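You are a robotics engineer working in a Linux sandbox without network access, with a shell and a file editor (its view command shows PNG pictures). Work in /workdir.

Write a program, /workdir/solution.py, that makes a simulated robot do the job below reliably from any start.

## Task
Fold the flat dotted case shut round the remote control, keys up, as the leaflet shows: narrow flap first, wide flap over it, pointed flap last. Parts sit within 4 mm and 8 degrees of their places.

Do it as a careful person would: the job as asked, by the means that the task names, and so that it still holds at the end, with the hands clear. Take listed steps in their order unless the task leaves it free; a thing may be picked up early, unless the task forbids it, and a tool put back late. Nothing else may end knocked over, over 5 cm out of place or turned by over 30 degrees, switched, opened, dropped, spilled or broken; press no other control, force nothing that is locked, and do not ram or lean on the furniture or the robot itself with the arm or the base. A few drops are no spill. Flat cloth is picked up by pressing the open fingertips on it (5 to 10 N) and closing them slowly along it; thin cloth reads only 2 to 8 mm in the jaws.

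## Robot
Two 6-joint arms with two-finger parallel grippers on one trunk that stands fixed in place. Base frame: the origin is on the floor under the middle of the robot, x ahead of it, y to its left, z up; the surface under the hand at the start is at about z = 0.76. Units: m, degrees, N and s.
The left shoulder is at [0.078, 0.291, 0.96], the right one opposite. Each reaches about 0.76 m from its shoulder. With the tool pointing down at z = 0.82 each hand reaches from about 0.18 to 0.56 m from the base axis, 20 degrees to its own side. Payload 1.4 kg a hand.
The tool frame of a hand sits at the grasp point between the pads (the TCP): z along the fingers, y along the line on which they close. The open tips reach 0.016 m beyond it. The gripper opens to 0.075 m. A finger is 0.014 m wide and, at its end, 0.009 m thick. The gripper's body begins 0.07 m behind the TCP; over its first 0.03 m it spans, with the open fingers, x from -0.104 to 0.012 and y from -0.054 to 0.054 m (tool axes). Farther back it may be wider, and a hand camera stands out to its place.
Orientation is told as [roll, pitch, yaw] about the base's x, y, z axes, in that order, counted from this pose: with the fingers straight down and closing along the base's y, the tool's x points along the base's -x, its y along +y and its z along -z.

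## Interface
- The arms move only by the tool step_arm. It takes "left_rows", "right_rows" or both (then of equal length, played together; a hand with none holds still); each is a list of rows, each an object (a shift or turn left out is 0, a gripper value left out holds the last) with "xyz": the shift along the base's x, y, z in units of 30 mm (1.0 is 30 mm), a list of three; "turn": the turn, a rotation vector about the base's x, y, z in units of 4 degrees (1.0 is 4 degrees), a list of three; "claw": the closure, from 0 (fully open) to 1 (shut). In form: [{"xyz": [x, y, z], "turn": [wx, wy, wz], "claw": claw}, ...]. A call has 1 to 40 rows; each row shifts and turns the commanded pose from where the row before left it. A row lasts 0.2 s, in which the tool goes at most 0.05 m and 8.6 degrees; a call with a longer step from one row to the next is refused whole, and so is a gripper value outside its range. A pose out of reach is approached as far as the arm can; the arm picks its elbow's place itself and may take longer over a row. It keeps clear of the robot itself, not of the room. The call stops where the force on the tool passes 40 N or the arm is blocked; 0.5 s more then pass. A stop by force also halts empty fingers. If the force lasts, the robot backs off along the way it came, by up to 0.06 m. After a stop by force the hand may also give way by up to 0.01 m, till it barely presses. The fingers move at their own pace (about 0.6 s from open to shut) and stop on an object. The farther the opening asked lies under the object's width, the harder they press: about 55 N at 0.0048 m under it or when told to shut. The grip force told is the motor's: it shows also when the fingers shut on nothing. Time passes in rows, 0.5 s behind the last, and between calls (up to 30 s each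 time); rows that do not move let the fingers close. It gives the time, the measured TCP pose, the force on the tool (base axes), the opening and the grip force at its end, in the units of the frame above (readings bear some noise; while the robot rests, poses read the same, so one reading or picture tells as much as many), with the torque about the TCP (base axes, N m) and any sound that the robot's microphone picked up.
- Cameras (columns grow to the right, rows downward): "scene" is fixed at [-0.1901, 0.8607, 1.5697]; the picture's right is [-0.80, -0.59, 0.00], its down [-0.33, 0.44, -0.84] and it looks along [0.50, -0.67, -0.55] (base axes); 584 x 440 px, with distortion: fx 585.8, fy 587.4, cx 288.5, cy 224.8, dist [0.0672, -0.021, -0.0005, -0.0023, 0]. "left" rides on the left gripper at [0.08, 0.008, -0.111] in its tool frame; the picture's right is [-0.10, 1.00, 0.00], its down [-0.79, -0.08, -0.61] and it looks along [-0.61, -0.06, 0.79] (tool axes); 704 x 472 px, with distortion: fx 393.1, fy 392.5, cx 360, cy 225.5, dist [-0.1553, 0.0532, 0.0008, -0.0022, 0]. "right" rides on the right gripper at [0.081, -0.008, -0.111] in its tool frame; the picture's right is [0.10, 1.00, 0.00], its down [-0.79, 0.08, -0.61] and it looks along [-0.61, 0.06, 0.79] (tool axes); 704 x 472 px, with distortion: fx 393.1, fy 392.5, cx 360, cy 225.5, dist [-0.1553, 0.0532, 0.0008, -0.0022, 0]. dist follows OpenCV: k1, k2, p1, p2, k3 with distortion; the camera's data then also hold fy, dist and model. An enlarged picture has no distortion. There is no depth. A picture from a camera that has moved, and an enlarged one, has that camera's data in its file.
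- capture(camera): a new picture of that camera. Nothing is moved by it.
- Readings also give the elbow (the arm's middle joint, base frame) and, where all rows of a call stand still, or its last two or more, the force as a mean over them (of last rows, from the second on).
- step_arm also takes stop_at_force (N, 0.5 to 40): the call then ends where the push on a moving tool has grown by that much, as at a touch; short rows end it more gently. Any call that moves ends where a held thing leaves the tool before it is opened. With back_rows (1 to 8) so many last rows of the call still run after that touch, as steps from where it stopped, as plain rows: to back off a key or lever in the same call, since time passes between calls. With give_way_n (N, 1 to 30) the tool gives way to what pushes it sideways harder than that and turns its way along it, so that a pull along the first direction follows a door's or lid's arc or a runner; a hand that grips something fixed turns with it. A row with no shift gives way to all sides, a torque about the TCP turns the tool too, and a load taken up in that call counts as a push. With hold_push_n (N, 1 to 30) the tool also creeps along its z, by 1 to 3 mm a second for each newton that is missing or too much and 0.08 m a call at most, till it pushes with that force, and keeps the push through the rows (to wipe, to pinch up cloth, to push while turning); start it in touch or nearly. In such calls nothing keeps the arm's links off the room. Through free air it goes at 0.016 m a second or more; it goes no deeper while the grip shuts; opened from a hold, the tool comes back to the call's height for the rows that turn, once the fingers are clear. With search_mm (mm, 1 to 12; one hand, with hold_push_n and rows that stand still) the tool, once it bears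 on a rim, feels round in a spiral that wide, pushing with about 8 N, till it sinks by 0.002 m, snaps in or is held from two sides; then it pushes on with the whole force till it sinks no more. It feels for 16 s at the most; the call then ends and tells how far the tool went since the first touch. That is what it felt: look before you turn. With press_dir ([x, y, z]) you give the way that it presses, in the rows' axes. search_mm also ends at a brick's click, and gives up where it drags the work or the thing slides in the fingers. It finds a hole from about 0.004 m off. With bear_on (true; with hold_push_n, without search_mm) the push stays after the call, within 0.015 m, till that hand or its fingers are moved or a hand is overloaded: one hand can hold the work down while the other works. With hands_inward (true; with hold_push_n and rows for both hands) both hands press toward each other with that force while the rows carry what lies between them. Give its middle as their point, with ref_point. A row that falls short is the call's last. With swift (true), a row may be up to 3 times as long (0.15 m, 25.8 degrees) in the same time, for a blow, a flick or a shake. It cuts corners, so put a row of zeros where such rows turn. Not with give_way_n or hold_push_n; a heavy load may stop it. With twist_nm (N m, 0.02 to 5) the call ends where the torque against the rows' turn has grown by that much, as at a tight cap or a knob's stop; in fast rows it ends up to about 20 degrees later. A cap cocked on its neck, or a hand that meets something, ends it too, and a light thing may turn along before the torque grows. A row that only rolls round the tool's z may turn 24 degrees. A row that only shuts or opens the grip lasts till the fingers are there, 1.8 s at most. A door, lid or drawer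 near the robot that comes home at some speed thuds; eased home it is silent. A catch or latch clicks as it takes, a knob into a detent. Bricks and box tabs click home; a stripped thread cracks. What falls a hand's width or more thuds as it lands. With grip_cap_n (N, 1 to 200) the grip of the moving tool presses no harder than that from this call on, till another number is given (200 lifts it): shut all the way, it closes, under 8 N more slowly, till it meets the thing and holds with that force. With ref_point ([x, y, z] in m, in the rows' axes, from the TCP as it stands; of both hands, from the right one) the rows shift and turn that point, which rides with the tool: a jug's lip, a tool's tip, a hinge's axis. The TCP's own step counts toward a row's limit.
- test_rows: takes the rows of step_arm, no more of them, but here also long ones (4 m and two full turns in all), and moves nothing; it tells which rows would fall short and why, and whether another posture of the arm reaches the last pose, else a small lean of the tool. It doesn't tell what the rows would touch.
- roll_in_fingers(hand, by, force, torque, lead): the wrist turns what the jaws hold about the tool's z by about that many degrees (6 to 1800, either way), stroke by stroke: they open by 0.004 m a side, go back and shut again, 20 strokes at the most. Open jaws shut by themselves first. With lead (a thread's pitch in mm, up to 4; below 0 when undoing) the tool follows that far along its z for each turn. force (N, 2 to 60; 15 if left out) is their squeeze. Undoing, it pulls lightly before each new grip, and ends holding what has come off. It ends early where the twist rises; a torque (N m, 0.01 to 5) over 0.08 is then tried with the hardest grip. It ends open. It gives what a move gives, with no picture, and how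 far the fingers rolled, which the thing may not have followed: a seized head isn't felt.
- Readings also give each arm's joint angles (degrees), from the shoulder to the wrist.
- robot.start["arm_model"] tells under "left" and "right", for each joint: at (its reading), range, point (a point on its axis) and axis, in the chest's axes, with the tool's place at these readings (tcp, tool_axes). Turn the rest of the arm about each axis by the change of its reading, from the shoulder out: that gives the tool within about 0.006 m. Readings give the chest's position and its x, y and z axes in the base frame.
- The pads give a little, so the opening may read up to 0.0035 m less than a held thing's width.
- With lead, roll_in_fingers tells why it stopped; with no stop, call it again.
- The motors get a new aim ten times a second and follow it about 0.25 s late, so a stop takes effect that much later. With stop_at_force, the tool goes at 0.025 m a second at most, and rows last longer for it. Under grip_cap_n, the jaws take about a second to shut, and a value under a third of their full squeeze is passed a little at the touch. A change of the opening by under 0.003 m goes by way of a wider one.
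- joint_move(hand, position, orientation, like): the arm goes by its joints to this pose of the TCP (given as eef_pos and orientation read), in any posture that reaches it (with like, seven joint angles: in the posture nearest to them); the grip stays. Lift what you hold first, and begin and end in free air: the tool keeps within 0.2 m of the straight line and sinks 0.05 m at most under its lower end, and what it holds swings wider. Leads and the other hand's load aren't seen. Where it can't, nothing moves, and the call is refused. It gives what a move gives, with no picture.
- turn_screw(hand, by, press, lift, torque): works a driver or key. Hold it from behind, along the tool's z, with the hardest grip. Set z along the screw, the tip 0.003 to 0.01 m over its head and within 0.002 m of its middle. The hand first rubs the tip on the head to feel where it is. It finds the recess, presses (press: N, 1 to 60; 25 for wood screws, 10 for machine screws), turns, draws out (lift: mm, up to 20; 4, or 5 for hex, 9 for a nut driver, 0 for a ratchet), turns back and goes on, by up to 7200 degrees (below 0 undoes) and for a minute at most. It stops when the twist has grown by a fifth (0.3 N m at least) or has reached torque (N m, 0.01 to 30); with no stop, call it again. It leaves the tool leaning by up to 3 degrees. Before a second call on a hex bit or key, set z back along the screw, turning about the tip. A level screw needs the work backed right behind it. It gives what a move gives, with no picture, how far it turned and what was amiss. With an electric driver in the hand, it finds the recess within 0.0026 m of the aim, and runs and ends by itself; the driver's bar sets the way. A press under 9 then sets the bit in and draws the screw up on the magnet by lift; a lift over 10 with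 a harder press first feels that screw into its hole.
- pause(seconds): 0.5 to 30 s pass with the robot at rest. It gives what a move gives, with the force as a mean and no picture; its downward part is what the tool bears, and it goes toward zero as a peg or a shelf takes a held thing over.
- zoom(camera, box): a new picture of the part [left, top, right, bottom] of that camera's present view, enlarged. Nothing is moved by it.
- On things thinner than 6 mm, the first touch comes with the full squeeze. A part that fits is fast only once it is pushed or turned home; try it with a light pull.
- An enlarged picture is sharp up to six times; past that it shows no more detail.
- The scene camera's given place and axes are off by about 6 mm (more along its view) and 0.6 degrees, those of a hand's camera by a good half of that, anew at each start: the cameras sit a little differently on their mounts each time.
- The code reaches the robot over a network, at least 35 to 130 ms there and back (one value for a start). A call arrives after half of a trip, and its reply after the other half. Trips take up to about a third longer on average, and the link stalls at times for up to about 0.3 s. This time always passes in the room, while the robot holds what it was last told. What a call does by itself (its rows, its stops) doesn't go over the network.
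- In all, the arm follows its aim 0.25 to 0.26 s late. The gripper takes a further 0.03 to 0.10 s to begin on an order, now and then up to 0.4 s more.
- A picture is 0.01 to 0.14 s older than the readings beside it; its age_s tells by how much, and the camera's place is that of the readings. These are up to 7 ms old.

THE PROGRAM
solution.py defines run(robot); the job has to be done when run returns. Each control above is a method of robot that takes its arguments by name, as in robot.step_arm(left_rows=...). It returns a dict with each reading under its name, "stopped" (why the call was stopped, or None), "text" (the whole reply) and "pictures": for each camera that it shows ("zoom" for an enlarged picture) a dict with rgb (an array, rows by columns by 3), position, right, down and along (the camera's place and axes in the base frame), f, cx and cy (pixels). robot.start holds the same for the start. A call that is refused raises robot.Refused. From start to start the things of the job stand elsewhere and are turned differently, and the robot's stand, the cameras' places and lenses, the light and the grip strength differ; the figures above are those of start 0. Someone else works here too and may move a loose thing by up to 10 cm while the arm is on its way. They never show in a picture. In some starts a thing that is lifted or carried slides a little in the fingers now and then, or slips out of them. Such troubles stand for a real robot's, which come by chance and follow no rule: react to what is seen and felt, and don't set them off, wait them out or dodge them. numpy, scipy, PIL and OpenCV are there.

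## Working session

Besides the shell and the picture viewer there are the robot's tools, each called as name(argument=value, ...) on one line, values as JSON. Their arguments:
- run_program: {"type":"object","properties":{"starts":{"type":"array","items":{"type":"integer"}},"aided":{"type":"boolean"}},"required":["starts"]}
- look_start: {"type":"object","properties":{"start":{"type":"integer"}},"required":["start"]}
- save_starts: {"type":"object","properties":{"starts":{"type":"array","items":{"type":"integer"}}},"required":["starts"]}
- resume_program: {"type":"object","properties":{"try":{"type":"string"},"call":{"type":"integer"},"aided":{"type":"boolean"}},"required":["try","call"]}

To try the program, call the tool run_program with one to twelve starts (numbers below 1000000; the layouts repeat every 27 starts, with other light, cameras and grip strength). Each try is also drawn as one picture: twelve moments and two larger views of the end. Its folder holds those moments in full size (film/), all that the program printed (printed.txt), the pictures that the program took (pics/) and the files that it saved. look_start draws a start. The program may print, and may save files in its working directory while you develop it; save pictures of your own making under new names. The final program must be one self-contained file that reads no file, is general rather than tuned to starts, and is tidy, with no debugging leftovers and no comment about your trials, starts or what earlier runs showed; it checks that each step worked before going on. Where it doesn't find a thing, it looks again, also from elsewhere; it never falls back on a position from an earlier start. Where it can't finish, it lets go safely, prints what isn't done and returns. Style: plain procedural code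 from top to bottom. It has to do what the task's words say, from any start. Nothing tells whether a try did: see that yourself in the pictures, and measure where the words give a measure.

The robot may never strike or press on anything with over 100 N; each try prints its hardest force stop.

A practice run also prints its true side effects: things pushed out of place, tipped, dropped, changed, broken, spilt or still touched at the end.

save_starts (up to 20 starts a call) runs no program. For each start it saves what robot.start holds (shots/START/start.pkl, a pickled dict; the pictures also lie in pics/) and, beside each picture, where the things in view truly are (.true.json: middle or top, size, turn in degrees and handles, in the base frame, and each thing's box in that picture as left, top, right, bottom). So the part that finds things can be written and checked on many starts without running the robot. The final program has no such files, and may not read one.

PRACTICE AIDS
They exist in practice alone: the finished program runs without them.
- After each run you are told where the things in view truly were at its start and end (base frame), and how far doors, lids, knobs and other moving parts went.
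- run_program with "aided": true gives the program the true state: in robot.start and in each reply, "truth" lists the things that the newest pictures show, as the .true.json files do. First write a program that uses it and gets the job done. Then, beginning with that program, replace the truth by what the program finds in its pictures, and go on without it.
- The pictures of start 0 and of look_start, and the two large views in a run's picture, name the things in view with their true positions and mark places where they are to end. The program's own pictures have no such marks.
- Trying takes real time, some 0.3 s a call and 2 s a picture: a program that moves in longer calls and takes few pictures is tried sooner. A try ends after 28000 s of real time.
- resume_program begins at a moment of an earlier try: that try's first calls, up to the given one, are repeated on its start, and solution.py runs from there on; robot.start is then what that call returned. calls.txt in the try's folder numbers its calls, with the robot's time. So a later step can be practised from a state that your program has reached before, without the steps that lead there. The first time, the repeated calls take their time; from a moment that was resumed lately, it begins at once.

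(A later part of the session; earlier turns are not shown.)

View /tmp/m.png

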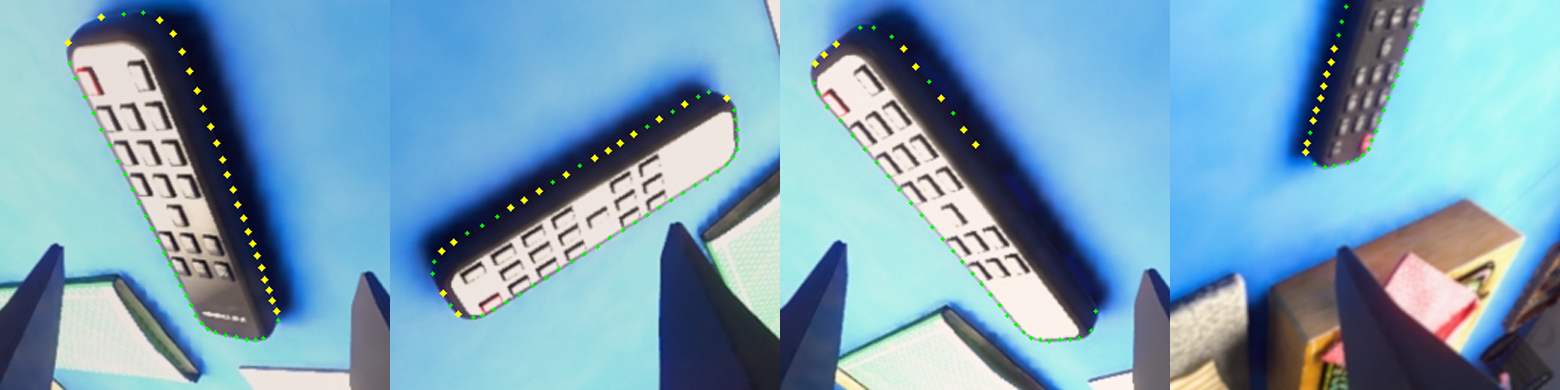

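```bash
cd /workdir; ls; ls src dev; wc -l src/*; cat src/p1_model.py
```

```text
dev
pics
runs
shots
solution.py
src
start0
dev:
C
L
__pycache__
all.py
build.py
data.py
exp.py
fits.pkl
found.pkl
hook.py
ld.py
lib.py
mont.py
state.pkl
state2.pkl
state3.pkl
state4.pkl
t1.py
t10.py
t11.py
t12.py
t13.py
t2.py
t3.py
t4.py
t5.py
t6.py
t7.py
t8.py
t9.py
table.py
top.py
vis.py

src:
p1_model.py
p2_vision.py
p3_motion.py
p4_plan.py
p5_steps.py
p6_main.py
  266 src/p1_model.py
  347 src/p2_vision.py
  116 src/p3_motion.py
  307 src/p4_plan.py
  366 src/p5_steps.py
  126 src/p6_main.py
 1528 total
"""Fold the flat dotted case shut round the remote control.

The case, the remote and the leaflet are modelled as solids and fitted to the edges in the pictures. The same fit
learns how far the arms and cameras are off. Every fold is planned from the fitted state and looked at afterwards.
Lengths are in metres and angles in degrees.
"""
from itertools import product
from types import SimpleNamespace

import cv2
import numpy as np
from numpy.linalg import norm
from scipy.spatial import ConvexHull
from scipy.spatial.transform import Rotation

st = SimpleNamespace()


class Trouble(Exception):
    pass


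# ---------------------------------------------------------------- geometry

X, Y, UP = np.eye(3)
DOWNWARD = np.diag([-1.0, 1.0, -1.0])
TABLE_Z = 0.76


def spin(vector):
    return cv2.Rodrigues(np.radians(np.asarray(vector, float)))[0]


def spin_between(start, end):
    return np.degrees(Rotation.from_matrix(end @ start.T).as_rotvec())


def euler(angles):
    return spin(UP * angles[2]) @ spin(Y * angles[1]) @ spin(X * angles[0])


def euler_of(R):
    return Rotation.from_matrix(R).as_euler("xyz", degrees=True)


def wrap(degrees):
    return (degrees + 180) % 360 - 180


def heading(vector):
    return np.degrees(np.arctan2(vector[1], vector[0]))


def ray_at(level, degrees):
    return level * np.cos(np.radians(degrees)) + UP * np.sin(np.radians(degrees))


# ---------------------------------------------------------------- the arms

SIDE = {"left": 1, "right": -1}
JOINT_LOW = np.array([-148, -88, 14, -88, 2, -118.0])
JOINT_HIGH = np.array([173, 118, 175, 88, 178, 118.0])
JOINT_AT = np.array([[0.06, 0, 0.919], [0.08, 0, 0.96], [0.08, 0, 1.224], [0.02, 0, 1.469], [0.02, 0, 1.543],
                     [0.02, 0, 1.543]])
JOINT_PLAY = np.array([0.27, 0.75, 0.52, 0.36, 0.24, 0.38])
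TIP = 0.016
MAX_OPENING = 0.075


def chain(hand, q):
    """Tool position and axes, and each joint's point and axis."""
    s = SIDE[hand]
    R, shift, points, axes = np.eye(3), np.zeros(3), [], []
    for at, axis, turn in zip(JOINT_AT + Y * 0.3 * s, (-s * UP, Y, Y, Y, -s * X, Y), q):
        points.append(R @ at + shift)
        axes.append(R @ axis)
        R = R @ spin(axis * turn)
        shift = points[-1] - R @ at
    return R @ [0.064, 0.1337 * s, 1.543] + shift, R @ spin(X * 90 * s), np.array(points), np.array(axes)


def forward(hand, q):
    return chain(hand, q)[:2]


def inverse(hand, p, R):
    s = SIDE[hand]
    wrist = p - R @ [0.044, 0, 0.1663] - [0.06, 0.3 * s, 0.96]
    azimuth = np.arctan2(wrist[1], wrist[0])
    out = np.array([np.cos(azimuth), np.sin(azimuth), 0])
    pitch = np.arctan2(R[:, 2] @ out, R[2, 2]) % (2 * np.pi)
    r, h = wrist @ out - 0.02 - 0.074 * np.sin(pitch), wrist[2] - 0.074 * np.cos(pitch)
    upper, fore = 0.264, 0.25224
    cosine = (r * r + h * h - upper ** 2 - fore ** 2) / (2 * upper * fore)
    if abs(cosine) > 1:
        return None
    shoulder = np.arctan2(r, h) - np.arctan2(fore * np.sqrt(1 - cosine ** 2), upper + fore * cosine)
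    elbow = np.arccos(cosine) + np.radians(13.76)
    ahead = np.cos(pitch) * out - np.sin(pitch) * UP
    lean = np.pi / 2 + s * np.arcsin(R[1, 2] * out[0] - R[0, 2] * out[1])
    roll = -s * np.arctan2(ahead @ -R[:, 1], ahead @ R[:, 0])
    return np.degrees([-s * azimuth, shoulder, elbow, pitch - shoulder - elbow, lean, roll])


def weight_torques(hand, q):
    p, R, points, axes = chain(hand, q)
    masses = [(1.2, (points[1] + points[2]) / 2, 2), (1.0, (points[2] + points[3]) / 2, 3), (0.45, points[3], 4),
              (0.4, points[4], 5), (0.7, p - R @ [0.044, 0, 0.1], 6)]
    return sum(9.81 * mass * (np.arange(6) < carried) * ((at - points)[:, 0] * axes[:, 1] - (at - points)[:, 1] * axes[:, 0])
               for mass, at, carried in masses)


# ---------------------------------------------------------------- what is estimated

CASE, CREASES, REMOTE, LEAFLET, JITTER = (np.arange(*r) for r in ((0, 6), (6, 13), (13, 19), (19, 25), (25, 31)))
MOUNT = {"left": np.arange(31, 37), "right": np.arange(37, 43), "scene": np.arange(43, 49)}
OFFSET = {"left": np.arange(49, 55), "right": np.arange(55, 61)}
SAG = {"left": np.arange(61, 67), "right": np.arange(67, 73)}
POSE_STEP = [1e-4] * 3 + [0.03] * 3
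STEP = np.array(POSE_STEP + [0.03] * 7 + POSE_STEP * 6 + [0.03] * 24)
PLANAR = [0, 1, 5]
THINGS = np.r_[CASE, CREASES, REMOTE]


def assume(indices, values, spreads):
    """Forget what was known of these quantities and start from the given values."""
    st.x[indices] = values
    st.P[indices, :] = st.P[:, indices] = 0
    st.P[indices, indices] = np.square(spreads)


def doubt(indices, spreads):
    st.P[indices, indices] += np.square(spreads)


def spread(indices):
    return np.sqrt(st.P[indices, indices])


def assume_on_table(thing, place, yaw, metres, degrees):
    assume(thing, [place[0], place[1], TABLE_Z, 0, 0, yaw], [metres, metres, 0.0002, 0.1, 0.05, degrees])


def joint_error(hand, q, x):
    return x[OFFSET[hand]] + x[SAG[hand]] * weight_torques(hand, q)


# ---------------------------------------------------------------- the things as solids

TABLE, PINK, RED, BLACK, PAPER = range(5)
(BASE, NARROW_SIDE, NARROW_FLAP, WIDE_SIDE, WIDE_FLAP, SHORT_END, HEAD_END, POINTED_FLAP,
 REMOTE_BODY, LEAFLET_BODY) = range(10)
PANELS = list(range(8))
NAME = ["base", "narrow side", "narrow flap", "wide side", "wide flap", "short end", "head end", "pointed flap"]
SKIN = 0.0014
HINGE_Z = 0.0017
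FLOOR = HINGE_Z + SKIN
REMOTE_TOP = 0.015
RED_KEY = np.array([-0.068, -0.012, 0.017])
LENGTH = [0, 0.0234, 0.044, 0.0273, 0.0548, 0.0283, 0.0313, 0.062]
HALF_WIDTH = [0, 0.0908, 0.0908, 0.0908, 0.0908, 0.0287, 0.0287, 0.027]
HINGE = {NARROW_SIDE: (BASE, -90, 0.027), NARROW_FLAP: (NARROW_SIDE, 0, LENGTH[NARROW_SIDE]),
         WIDE_SIDE: (BASE, 90, 0.027), WIDE_FLAP: (WIDE_SIDE, 0, LENGTH[WIDE_SIDE]),
         SHORT_END: (BASE, 180, 0.093), HEAD_END: (BASE, 0, 0.093), POINTED_FLAP: (HEAD_END, 0, LENGTH[HEAD_END])}


def solid(rings, spacing=0.008):
    """The convex hull of some outlines, with points along those outlines."""
    rings = np.array(rings, float)
    points, ways = [], []
    for ring in rings:
        for a, b in zip(ring, np.roll(ring, -1, 0)):
            n = max(1, round(norm(b - a) / spacing))
            points += [a + (b - a) * (i + 0.5) / n for i in range(n)]
            ways += [(b - a) / n] * n
    planes = np.unique(ConvexHull(rings.reshape(-1, 3)).equations.round(6), axis=0)
    return SimpleNamespace(planes=planes, points=np.array(points), ways=np.array(ways))


def sheet(outline):
    return solid([[(a, b, z) for a, b in outline] for z in (-SKIN, SKIN)])


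def rectangle(start, end, half):
    return [(start, -half), (end, -half), (end, half), (start, half)]


def remote_ring(inset, z, corner=0.013):
    return [np.array([a * (0.0875 - corner), b * (0.023 - corner), z]) + spin(UP * (90 * k + t))[:, 0] * (corner - inset)
            for k, (a, b) in enumerate([(1, 1), (-1, 1), (-1, -1), (1, -1)]) for t in (0, 30, 60, 90)]


def on_leaflet(across, up):
    return Y * across + ray_at(X, 117) * up


SOLIDS = ([sheet(rectangle(-0.093, 0.093, 0.027))]
          + [sheet(rectangle(0, LENGTH[i], HALF_WIDTH[i])) for i in range(1, 7)]
          + [sheet([(0, -0.027), (0.03, -0.027), (LENGTH[POINTED_FLAP], 0), (0.03, 0.027), (0, 0.027)]),
             solid([remote_ring(0.003, 0), remote_ring(0, 0.004), remote_ring(0, 0.011), remote_ring(0.003, 0.015)]),
             solid([[on_leaflet(a, b) - X * depth for a, b in ((-0.21, 0), (0.21, 0), (0.21, 0.297), (-0.21, 0.297))]
                    for depth in (0, 0.003)], 0.02)])


def crease(panel):
    return CREASES[panel - 1]


def angle(panel):
    return st.x[crease(panel)]


def elevation(panel):
    return 0 if panel == BASE else angle(panel) + elevation(HINGE[panel][0])


def outward(panel):
    parent, turn, _ = HINGE[panel]
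    return spin(UP * (st.x[CASE[5]] + turn))[:, 0] if parent == BASE else outward(parent)


def changed(indices, values, x=None):
    x = (st.x if x is None else x).copy()
    x[indices] = values
    return x


def frames(x):
    """Axes and origin of each solid. A panel's x runs away from its crease and its z out of its inner face.
    The remote's x runs away from its red key; once it lies in the case, its pose is counted from the case's."""
    R = euler(x[CASE[3:]])
    poses = [(R, x[CASE[:3]] + R[:, 2] * HINGE_Z)]
    for panel, (parent, turn, reach) in HINGE.items():
        R, origin = poses[parent]
        R = R @ spin(UP * turn)
        poses.append((R @ spin(-Y * x[crease(panel)]), origin + R[:, 0] * reach))
    return poses + [(euler(pose[3:]), pose[:3]) for pose in (x[REMOTE] + x[CASE] * st.remote_in, x[LEAFLET])]


def placed(poses, owner, local):
    R, origin = np.array([pose[0] for pose in poses]), np.array([pose[1] for pose in poses])
    return np.einsum("nij,nj->ni", R[owner], local) + origin[owner]


def outline_of(parts, x):
    poses = frames(x)
    return np.vstack([SOLIDS[part].points @ poses[part][0].T + poses[part][1] for part in parts])


def cast(eye, rays, poses, parts):
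    """What each ray meets first: its colour, its distance and the solid."""
    colour, depth, owner = np.full(len(rays), TABLE), np.full(len(rays), 9.0), np.full(len(rays), -1)
    for part in parts:
        R, origin = poses[part]
        planes = SOLIDS[part].planes
        slope = rays @ R @ planes[:, :3].T
        t = -(planes[:, :3] @ ((eye - origin) @ R) + planes[:, 3]) / np.where(slope == 0, 1e-9, slope)
        enter = np.where(slope < 0, t, -9)
        near = enter.max(1)
        hit = (near < np.where(slope >= 0, t, 9).min(1)) & (near < depth) & (near > 0)
        inner = planes[enter[hit].argmax(1), 2] > 0.9
        colour[hit] = {REMOTE_BODY: BLACK, LEAFLET_BODY: PAPER}.get(part, np.where(inner, PINK, RED))
        depth[hit], owner[hit] = near[hit], part
    return colour, depth, owner
```

```bash
cd /workdir; cat src/p2*.py
```

```text
# ---------------------------------------------------------------- pictures

SHADE = np.array([[10, 80, 190], [215, 180, 175], [165, 35, 45], [45, 45, 45], [190, 190, 190.0]])
CONTRAST = np.zeros((5, 5, 3))
for (one, two), weights in {(TABLE, PINK): (1, 0, -1), (TABLE, RED): (1, 0, -1), (TABLE, BLACK): (1, 0, -1),
                              (TABLE, PAPER): (1, 0, -1), (PINK, RED): (1, -1.25, 0), (BLACK, PINK): (1, 0, 0),
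                              (BLACK, RED): (1, -1, 0)}.items():
    CONTRAST[one, two], CONTRAST[two, one] = weights, -np.array(weights)

FINGER_HULLS = [[(0.007, 0, 0.016), (-0.009, 0, 0.016), (0.007, 0.003, 0.016), (-0.009, 0.003, 0.016),
                 (0.008, 0, -0.014), (-0.03, 0, -0.014), (0.008, 0.007, -0.014), (-0.03, 0.007, -0.014)],
                [(0.008, 0, -0.014), (-0.03, 0, -0.014), (0.008, 0.007, -0.014), (-0.03, 0.007, -0.014),
                 (0.009, 0, -0.066), (-0.085, 0, -0.066), (0.009, 0.029, -0.066), (-0.085, 0.029, -0.066)]]
FINGER_EDGES = [((4.9, 2.74, 16), (7, 6.32, -13.9), 14), ((7, 6.32, -13.9), (7, 21.4, -50), 14),
                ((-52.7, 0, -50), (-26.7, 0, -10), 10), ((-26.7, 0, -10), (-7.5, 0, 16), 8),
                ((-7.5, 0, 16), (4.9, 0, 16), 5), ((4.9, 0, 16), (4.9, 2.74, 16), 1)]


def camera_pose(pic, x):
    """Where the camera truly was, by the estimate x."""
    R = pic.axes @ spin(x[MOUNT[pic.name][3:]])
    eye = pic.eye + pic.axes @ x[MOUNT[pic.name][:3]]
    if pic.name in SIDE:
        p, tool = forward(pic.name, pic.q + x[OFFSET[pic.name]] + x[SAG[pic.name]] * pic.torques)
        turn = tool @ pic.tool[1].T
        eye, R = p + turn @ (eye - pic.tool[0]), turn @ R
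    return eye + x[JITTER[:3]], R @ spin(x[JITTER[3:]])


def project(pic, camera, points):
    local = (points - camera[0]) @ camera[1]
    a, b = (local[:, :2] / np.maximum(local[:, 2:], 0.01)).clip(-1.6, 1.6).T
    k1, k2, p1, p2, k3 = pic.dist
    r = a * a + b * b
    gain = 1 + r * (k1 + r * (k2 + r * k3))
    return np.c_[a * gain + 2 * p1 * a * b + p2 * (r + 2 * a * a), b * gain + p1 * (r + 2 * b * b) + 2 * p2 * a * b] * pic.f + pic.c


def sample(image, uv):
    flat = uv.reshape(len(uv), -1, 2).astype(np.float32)
    values = cv2.remap(image, flat[..., 0], flat[..., 1], cv2.INTER_LINEAR)
    return values.reshape(uv.shape[:-1] + image.shape[2:])


def in_view(pic, uv):
    return sample(pic.clear, uv) > 0.99


def fixed_camera(pic, x):
    """The camera's pose in the frame of its hand."""
    p, R = pic.tool
    return (pic.eye + pic.axes @ x[MOUNT[pic.name][:3]] - p) @ R, R.T @ pic.axes @ spin(x[MOUNT[pic.name][3:]])


def blank_fingers(pic):
    hulls = [(np.array(hull) + Y * pic.opening / 2) * [1, s, 1] for hull in FINGER_HULLS for s in (1, -1)]
    hulls.append(np.array(list(product((0.012, -0.1), (-0.056, 0.056), (-0.058, -0.085)))))
    mask = np.zeros(pic.rgb.shape[:2], np.uint8)
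    for hull in hulls:
        cv2.fillConvexPoly(mask, cv2.convexHull(project(pic, fixed_camera(pic, st.x), hull).astype(np.int32)), 1)
    grow = 2 * int(4 + 4000 * spread(MOUNT[pic.name][0])) + 1
    pic.clear[cv2.dilate(mask, np.ones((grow, grow), np.uint8)) > 0] = 0


def soft(value):
    return 0.5 + 0.5 * np.tanh(value)


def picture_from(name, data, reply):
    pic = SimpleNamespace(name=name, eye=np.array(data["position"]), dist=data.get("dist", np.zeros(5)),
                          axes=np.array([data["right"], data["down"], data["along"]]).T,
                          f=np.array([data["f"], data.get("fy", data["f"])]), c=np.array([data["cx"], data["cy"]]),
                          rgb=cv2.GaussianBlur(data["rgb"].astype(np.float32), (0, 0), 0.7))
    pic.clear = np.zeros(pic.rgb.shape[:2], np.float32)
    pic.clear[4:-4, 4:-4] = 1
    r, g, b = cv2.GaussianBlur(pic.rgb, (0, 0), 1.0).transpose(2, 0, 1)
    pic.blue = soft(((b - r) / (b + r + 20) / np.clip(0.44 - b / 600, 0.04, 0.18) - 1) / 0.45)
    pic.red = soft(((r - g) / (r + g + 20) - 0.3) / 0.08) * soft(((r - b) / (r + b + 20) - 0.1) / 0.08)
    pic.light = np.maximum(pic.blue, np.clip(r / 170, 0, 1))
    if name in SIDE:
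        pic.q = read_joints(name, reply)
        pic.tool, pic.torques = forward(name, pic.q), weight_torques(name, pic.q)
        pic.opening = reply[name + "_grip_width"]
        blank_fingers(pic)
    assume(JITTER, 0, [0.0005] * 3 + [0.12] * 3)
    return pic


def read_joints(hand, reply):
    q = inverse(hand, np.array(reply[hand + "_eef_pos"]), euler(reply[hand + "_orientation"]) @ DOWNWARD)
    return np.delete(reply[hand + "_joint angles"], 2) if q is None else q


def edge_points(pic, x, parts):
    """The points on the outlines of these solids at which the picture should show an edge or a crease line."""
    poses, camera = frames(x), camera_pose(pic, x)
    owner = np.concatenate([np.full(len(SOLIDS[part].points), part) for part in parts])
    local, way = np.vstack([SOLIDS[part].points for part in parts]), np.vstack([SOLIDS[part].ways for part in parts])
    line = (owner > BASE) & (owner <= POINTED_FLAP) & (local[:, 0] == 0) & (local[:, 2] > 0)
    local[line, 0] = SKIN * np.tan(np.radians(x[crease(owner[line])]) / 2)
    points = placed(poses, owner, local)
    tangent = placed(poses, owner, local + way) - points
    distance = norm(points - camera[0], axis=1)
    ray = (points - camera[0]) / distance[:, None]
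    aside = np.cross(ray, tangent)
    aside /= norm(aside, axis=1)[:, None] * pic.f[0]
    colour, depth, _ = cast(camera[0], np.vstack([ray + aside * k for k in (-3.5, -0.6, 0.6, 3.5)]), poses,
                           {*st.present, *parts})
    far, near, near_other, far_other = colour.reshape(4, -1)
    weights = CONTRAST[far, far_other]
    step = ((SHADE[near_other] - SHADE[near]) * weights).sum(1) > 0.5 * ((SHADE[far_other] - SHADE[far]) * weights).sum(1)
    step &= ~line
    line &= (far == PINK) & (far_other == PINK)
    weights[line] = CONTRAST[PINK, RED]
    uv = project(pic, camera, points)
    along = project(pic, camera, points + tangent / 2) - project(pic, camera, points - tangent / 2)
    normal = along[:, ::-1] * [-1, 1] / (norm(along, axis=1)[:, None] + 1e-9)
    normal *= np.sign(((project(pic, camera, points + aside * distance[:, None]) - uv) * normal).sum(1))[:, None]
    keep = (step | line) & (depth.reshape(4, -1)[1:3].min(0) > distance - 0.003)
    keep &= (ray @ camera[1][:, 2] > 0.55) & in_view(pic, uv)
    return SimpleNamespace(owner=owner[keep], local=local[keep], uv=uv[keep], along=along[keep], normal=normal[keep],
                           weights=weights[keep], line=line[keep])


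def best_offsets(score, liking):
    """For each row the place of the best peak, counted from the middle, and its liking."""
    k = liking[:, 1:-1].argmax(1) + 1
    rows = np.arange(len(k))
    before, top, after = score[rows, k - 1], score[rows, k], score[rows, k + 1]
    fine = np.clip((after - before) / (2 * (2 * top - before - after) + 1e-6), -0.5, 0.5)
    return k - score.shape[1] // 2 + fine, liking[rows, k] * (top >= before) * (top >= after)


def find_edges(pic, edges, reach):
    offsets = np.arange(-reach - 3, reach + 4)
    grid = (edges.uv[:, None, None] + offsets[None, :, None, None] * edges.normal[:, None, None]
            + np.linspace(-0.5, 0.5, 9)[None, None, :, None] * edges.along[:, None, None])
    rgb = sample(pic.rgb, grid)
    value = (rgb * edges.weights[:, None, None]).sum(3)
    level = rgb.max(3).mean(2)
    rise = np.median(value[:, 4:-2] - value[:, 2:-4], axis=2)
    ridge = np.sort(value[:, 3:-3] - (value[:, :-6] + value[:, 6:]) / 2, axis=2)[:, :, 2]
    score = np.where(edges.line[:, None], ridge, rise) * in_view(pic, grid[:, 3:-3, 4])
    level = np.maximum(level[:, :-6], level[:, 6:]) + 15
    shift, strength = best_offsets(score, score / level * np.exp(-0.5 * (offsets[3:-3] / reach) ** 2))
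    return shift, strength > 0.04


def solve(x, P, across, shift, found, reach, active):
    """One robust step that joins the measured edge shifts with what is already known."""
    root = np.linalg.cholesky(P)
    J = np.array([across(x + STEP * (np.arange(len(x)) == k)) / STEP[k] for k in active]).T @ root[active]
    prior, d = np.linalg.solve(root, x - st.x), np.zeros(len(x))
    for scale in np.array([1, 0.5, 0.3, 0.2, 0.2]) * (reach + 1):
        w = found / (1 + ((shift - J @ d) / scale) ** 2) ** 2 / (0.7 + 0.15 * reach) ** 2
        H = J.T @ (J * w[:, None]) + np.eye(len(x))
        d = np.linalg.solve(H, J.T @ (w * shift) - prior)
    P = root @ np.linalg.solve(H, root.T)
    return x + root @ d, (P + P.T) / 2, found & (abs(shift - J @ d) < 1.5)


def fit_edges(pic, parts, x, prior):
    active = np.r_[THINGS, LEAFLET, JITTER, MOUNT[pic.name]]
    if pic.name in SIDE:
        active = np.r_[active, OFFSET[pic.name], SAG[pic.name]]
    for reach in (16, 10, 6, 4, 3) if pic.name in SIDE else (8, 6, 4, 3):
        edges = edge_points(pic, x, parts)
        if len(edges.uv) < 10:
            return SimpleNamespace(x=st.x, P=st.P, share=0.0, seen=np.zeros(10), met=np.zeros(10))
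        across = lambda y: ((project(pic, camera_pose(pic, y), placed(frames(y), edges.owner, edges.local))
                             - edges.uv) * edges.normal).sum(1)
        x, P, met = solve(x, prior, across, *find_edges(pic, edges, reach), reach, active)
        x[CREASES] = x[CREASES].clip(-3, 108)
    return SimpleNamespace(x=x, P=P, share=met.mean(), edges=edges, hits=met, seen=np.bincount(edges.owner, minlength=10),
                           met=np.bincount(edges.owner[met], minlength=10))


def fit(pic, parts, start):
    """Fit these solids to the picture. Where the outcome is a surprise, the things have moved, not the cameras."""
    result = fit_edges(pic, parts, start, st.P)
    change = result.x - st.x
    if change @ np.linalg.solve(st.P, change) > 60:
        change = np.maximum(abs(change), abs(start - st.x))[THINGS]
        result = fit_edges(pic, parts, start, st.P + np.diag(changed(THINGS, 4 * change ** 2, 0 * start)))
    return result


def adopt(result):
    st.x, st.P = result.x, result.P


def fit_fingers(pic):
    """Learn from the outline of the open fingers how the hand's camera sits."""
    spans = [(np.array(a) / 1000 + Y * pic.opening / 2, np.subtract(b, a) / 1000 / n, i, s)
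             for a, b, n in FINGER_EDGES for i in range(n) for s in (1, -1)]
    points = np.array([(a + way * (i + 0.5)) * [1, s, 1] for a, way, i, s in spans])
    ways = np.array([way * [1, s, 1] * s for _, way, _, s in spans])
    mount, bright = MOUNT[pic.name], pic.rgb.max(2)

    def outline(x):
        camera = fixed_camera(pic, x)
        uv = project(pic, camera, points)
        along = project(pic, camera, points + ways / 10) - uv
        return uv, along[:, ::-1] * [1, -1] / norm(along, axis=1)[:, None]

    def contrast(x):
        uv, normal = outline(x)
        return np.tanh((sample(bright, uv + 2 * normal) - sample(bright, uv - 2 * normal)) / 25).sum()

    tries = [st.x.copy() for _ in range(13 * 13 * 7)]
    for x, offset in zip(tries, product(np.linspace(-3, 3, 13), np.linspace(-3, 3, 13), np.linspace(-3, 3, 7))):
        x[mount[:3]] += spread(mount[:3]) * offset
    x = max(tries, key=contrast)
    for reach in (5, 4, 3, 3):
        uv, normal = outline(x)
        values = sample(bright, uv[:, None] + np.arange(-reach - 1, reach + 2)[None, :, None] * normal[:, None])
        shift, strength = best_offsets(*[values[:, 2:] - values[:, :-2]] * 2)
        x, P, met = solve(x, st.P, lambda y: ((outline(y)[0] - uv) * normal).sum(1), shift, strength > 12, reach, mount)
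    if met.mean() > 0.7:
        st.x, st.P = x, P
    return met.mean() > 0.7


def sweep(pic, layers, centre, radius, yaws, cell, count=4):
    """The best few places and yaws on the table for a set of marks, each layer being a picture and its points."""
    camera = camera_pose(pic, st.x)
    n = int(radius / cell) + 1
    pad = int(max(norm(points[:, :2], axis=1).max() for _, points in layers) / cell) + 2
    axis = np.arange(-n - pad, n + pad + 1) * cell
    ground = np.dstack(np.meshgrid(axis + centre[0], axis + centre[1], [TABLE_Z], indexing="ij")).reshape(-1, 3)
    total = np.zeros((len(yaws), 2 * n + 1, 2 * n + 1), np.float32)
    for image, points in layers:
        levels = np.round(points[:, 2] / 0.005).astype(int)
        for level in set(levels):
            uv = project(pic, camera, ground + UP * level * 0.005).reshape(len(axis), -1, 2)
            flat = sample(image * pic.clear, uv) / len(points)
            for k, yaw in enumerate(yaws):
                for i, j in np.round(points[levels == level] @ spin(UP * yaw).T / cell).astype(int)[:, :2] + pad:
                    total[k] += flat[i:i + 2 * n + 1, j:j + 2 * n + 1]
    found, m = [], int(0.025 / cell)
    for _ in range(count):
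        k, i, j = np.unravel_index(total.argmax(), total.shape)
        found.append([centre[0] + (i - n) * cell, centre[1] + (j - n) * cell, yaws[k]])
        total[abs(wrap(yaws - yaws[k])) < 25, max(0, i - m):i + m + 1, max(0, j - m):j + m + 1] = -9
    return found


def case_layers(pic):
    """Marks just inside the case's outline, which should not be blue, and just outside, which should."""
    poses, inner, outer = frames(changed(CASE, 0)), [], []
    for panel in PANELS:
        half = len(SOLIDS[panel].points) // 2
        points, ways = SOLIDS[panel].points[:half] * [1, 1, 0], SOLIDS[panel].ways[:half]
        out = np.cross(ways, UP) / norm(ways, axis=1)[:, None]
        inner.append(placed(poses, np.full(half, panel), points - out * 0.006))
        outer.append(placed(poses, np.full(half, panel), points + out * 0.009))
    inner, outer = np.vstack(inner), np.vstack(outer)
    for a, b in product((-0.005, 0.005), repeat=2):
        outer = outer[cast(UP * 3, outer + [a, b, -3], poses, PANELS)[0] == TABLE]
    return [(1 - 2 * pic.blue, inner[::2]), (2 * pic.blue - 1, outer)]


def remote_layers(ground):
    """Marks on the remote, where the ground should not show, and round it, where it should."""
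    rows = np.linspace(-0.07, 0.07, 9)
    return [(1 - 2 * ground, np.array(remote_ring(0.007, 0.014) + list(product(rows, (-0.015, 0, 0.015), [0.014])))),
            (2 * ground - 1, np.array(remote_ring(-0.016, 0.005) + list(product(rows, (-0.04, 0.04), [0.005]))))]


def leaflet_layers(pic):
    """Marks on the leaflet's red drawings, on its blank paper, and on the table before it."""
    bars = [((-0.18, 0.143), (-0.11, 0.121)), ((-0.045, 0.155), (0.023, 0.136)), ((-0.05, 0.072), (0.05, 0.042)),
            ((0.08, 0.047), (0.185, 0.047))]
    across = np.linspace(-0.195, 0.195, 14)
    return [(2 * pic.red - 1, np.array([on_leaflet(*point) for bar in bars for point in np.linspace(*bar, 8)])),
            (1 - 2 * (pic.red + pic.blue), np.array([on_leaflet(a, b) for a in across for b in (0.01, 0.1, 0.185)])),
            (pic.blue - 0.5, np.array([(0.012, a, 0) for a in across]))]


def shown_at(pic, image, points):
    return sample(image * pic.clear, project(pic, camera_pose(pic, st.x), points))


def colour_clues(pic):
    """Rays through the surroundings of the case, and how badly each colour would suit what they show."""
    eye, axes = camera_pose(pic, st.x)
    rays = np.dstack(np.meshgrid(np.arange(-420, 420, 6), np.arange(-270, 270, 6), pic.f[:1])).reshape(-1, 3) @ axes.T
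    rays /= norm(rays, axis=1)[:, None]
    near = norm(np.cross(rays, case_middle() - eye), axis=1) < 0.25
    rays = rays[near & (rays[:, 2] < -0.1) & (shown_at(pic, 1, eye + rays) > 0.99)]
    if len(rays) < 50:
        return None
    blue, red, light = (shown_at(pic, image, eye + rays) for image in (pic.blue, pic.red, pic.light))
    bare = on_map(cv2.erode(st.free, np.ones((5, 5))), eye + rays * ((TABLE_Z - eye[2]) / rays[:, 2:]))
    return SimpleNamespace(rays=rays @ axes, costs=np.c_[(1 - blue) * bare, blue + red * 0.6 + (light < 0.3) * 0.4,
                                                         1 - red * 0.99, blue + red + (light > 0.95) * 0.3, blue])


def misfit(pic, clues, x):
    """The share of the case's area in which the picture has other colours than this state would give."""
    eye, axes = camera_pose(pic, x)
    colour, _, owner = cast(eye, clues.rays @ axes.T, frames(x), st.present)
    return clues.costs[np.arange(len(colour)), colour].sum() / (np.isin(owner, PANELS).sum() + 100)


def refolded(pic, clues, x):
    """The state x with the creases that suit the picture's colours best."""
    eye, axes = camera_pose(pic, x)
    rays = clues.rays @ axes.T
    for chain_of in [(WIDE_SIDE, WIDE_FLAP), (NARROW_SIDE, NARROW_FLAP), (HEAD_END, POINTED_FLAP), (SHORT_END,)]:
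        rest, limit, _ = cast(eye, rays, frames(x), [part for part in st.present if part not in chain_of])
        creases = crease(np.array(chain_of))

        def cost(angles):
            colour, depth, _ = cast(eye, rays, frames(changed(creases, angles, x)), chain_of)
            return (clues.costs[np.arange(len(rays)), np.where(depth < limit, colour, rest)].sum()
                    + 0.2 * abs(angles - st.x[creases]).sum())

        best = min([x[creases]] + list(np.array(list(product(range(4, 105, 12), repeat=len(creases))))), key=cost)
        x = changed(creases, min(best + np.array(list(product((0, -4, 4), repeat=len(creases)))), key=cost), x)
    return x


# ---------------------------------------------------------------- the free part of the table

CELL = 0.01
MAP = np.dstack(np.meshgrid(np.arange(0.1, 0.9, CELL), np.arange(-0.6, 0.6, CELL), [TABLE_Z], indexing="ij")).reshape(80, -1, 3)


def on_map(image, points):
    return sample(image, (points - MAP[0, 0])[:, 1::-1] / CELL)


def map_of(parts):
    """The cells under these solids."""
    return (cast(UP * 9, MAP.reshape(-1, 3) - UP * 9, frames(st.x), parts)[2] >= 0).reshape(MAP.shape[:2]).astype(np.uint8)


def note_free_table(pic, parts):
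    blue = shown_at(pic, pic.blue, MAP.reshape(-1, 3)).reshape(MAP.shape[:2])
    st.free = np.maximum(st.free, (blue > 0.7) | (cv2.dilate(map_of(parts), np.ones((5, 5))) > 0))


def depth_in(cells):
    """For each cell how far inside the given ones it is, below zero outside them."""
    inside, outside = (cv2.distanceTransform(mask.astype(np.uint8), cv2.DIST_L2, 5) for mask in (cells > 0, cells == 0))
    return (np.where(cells > 0, inside - 0.5, 0.5 - outside) * CELL).astype(np.float32)
```

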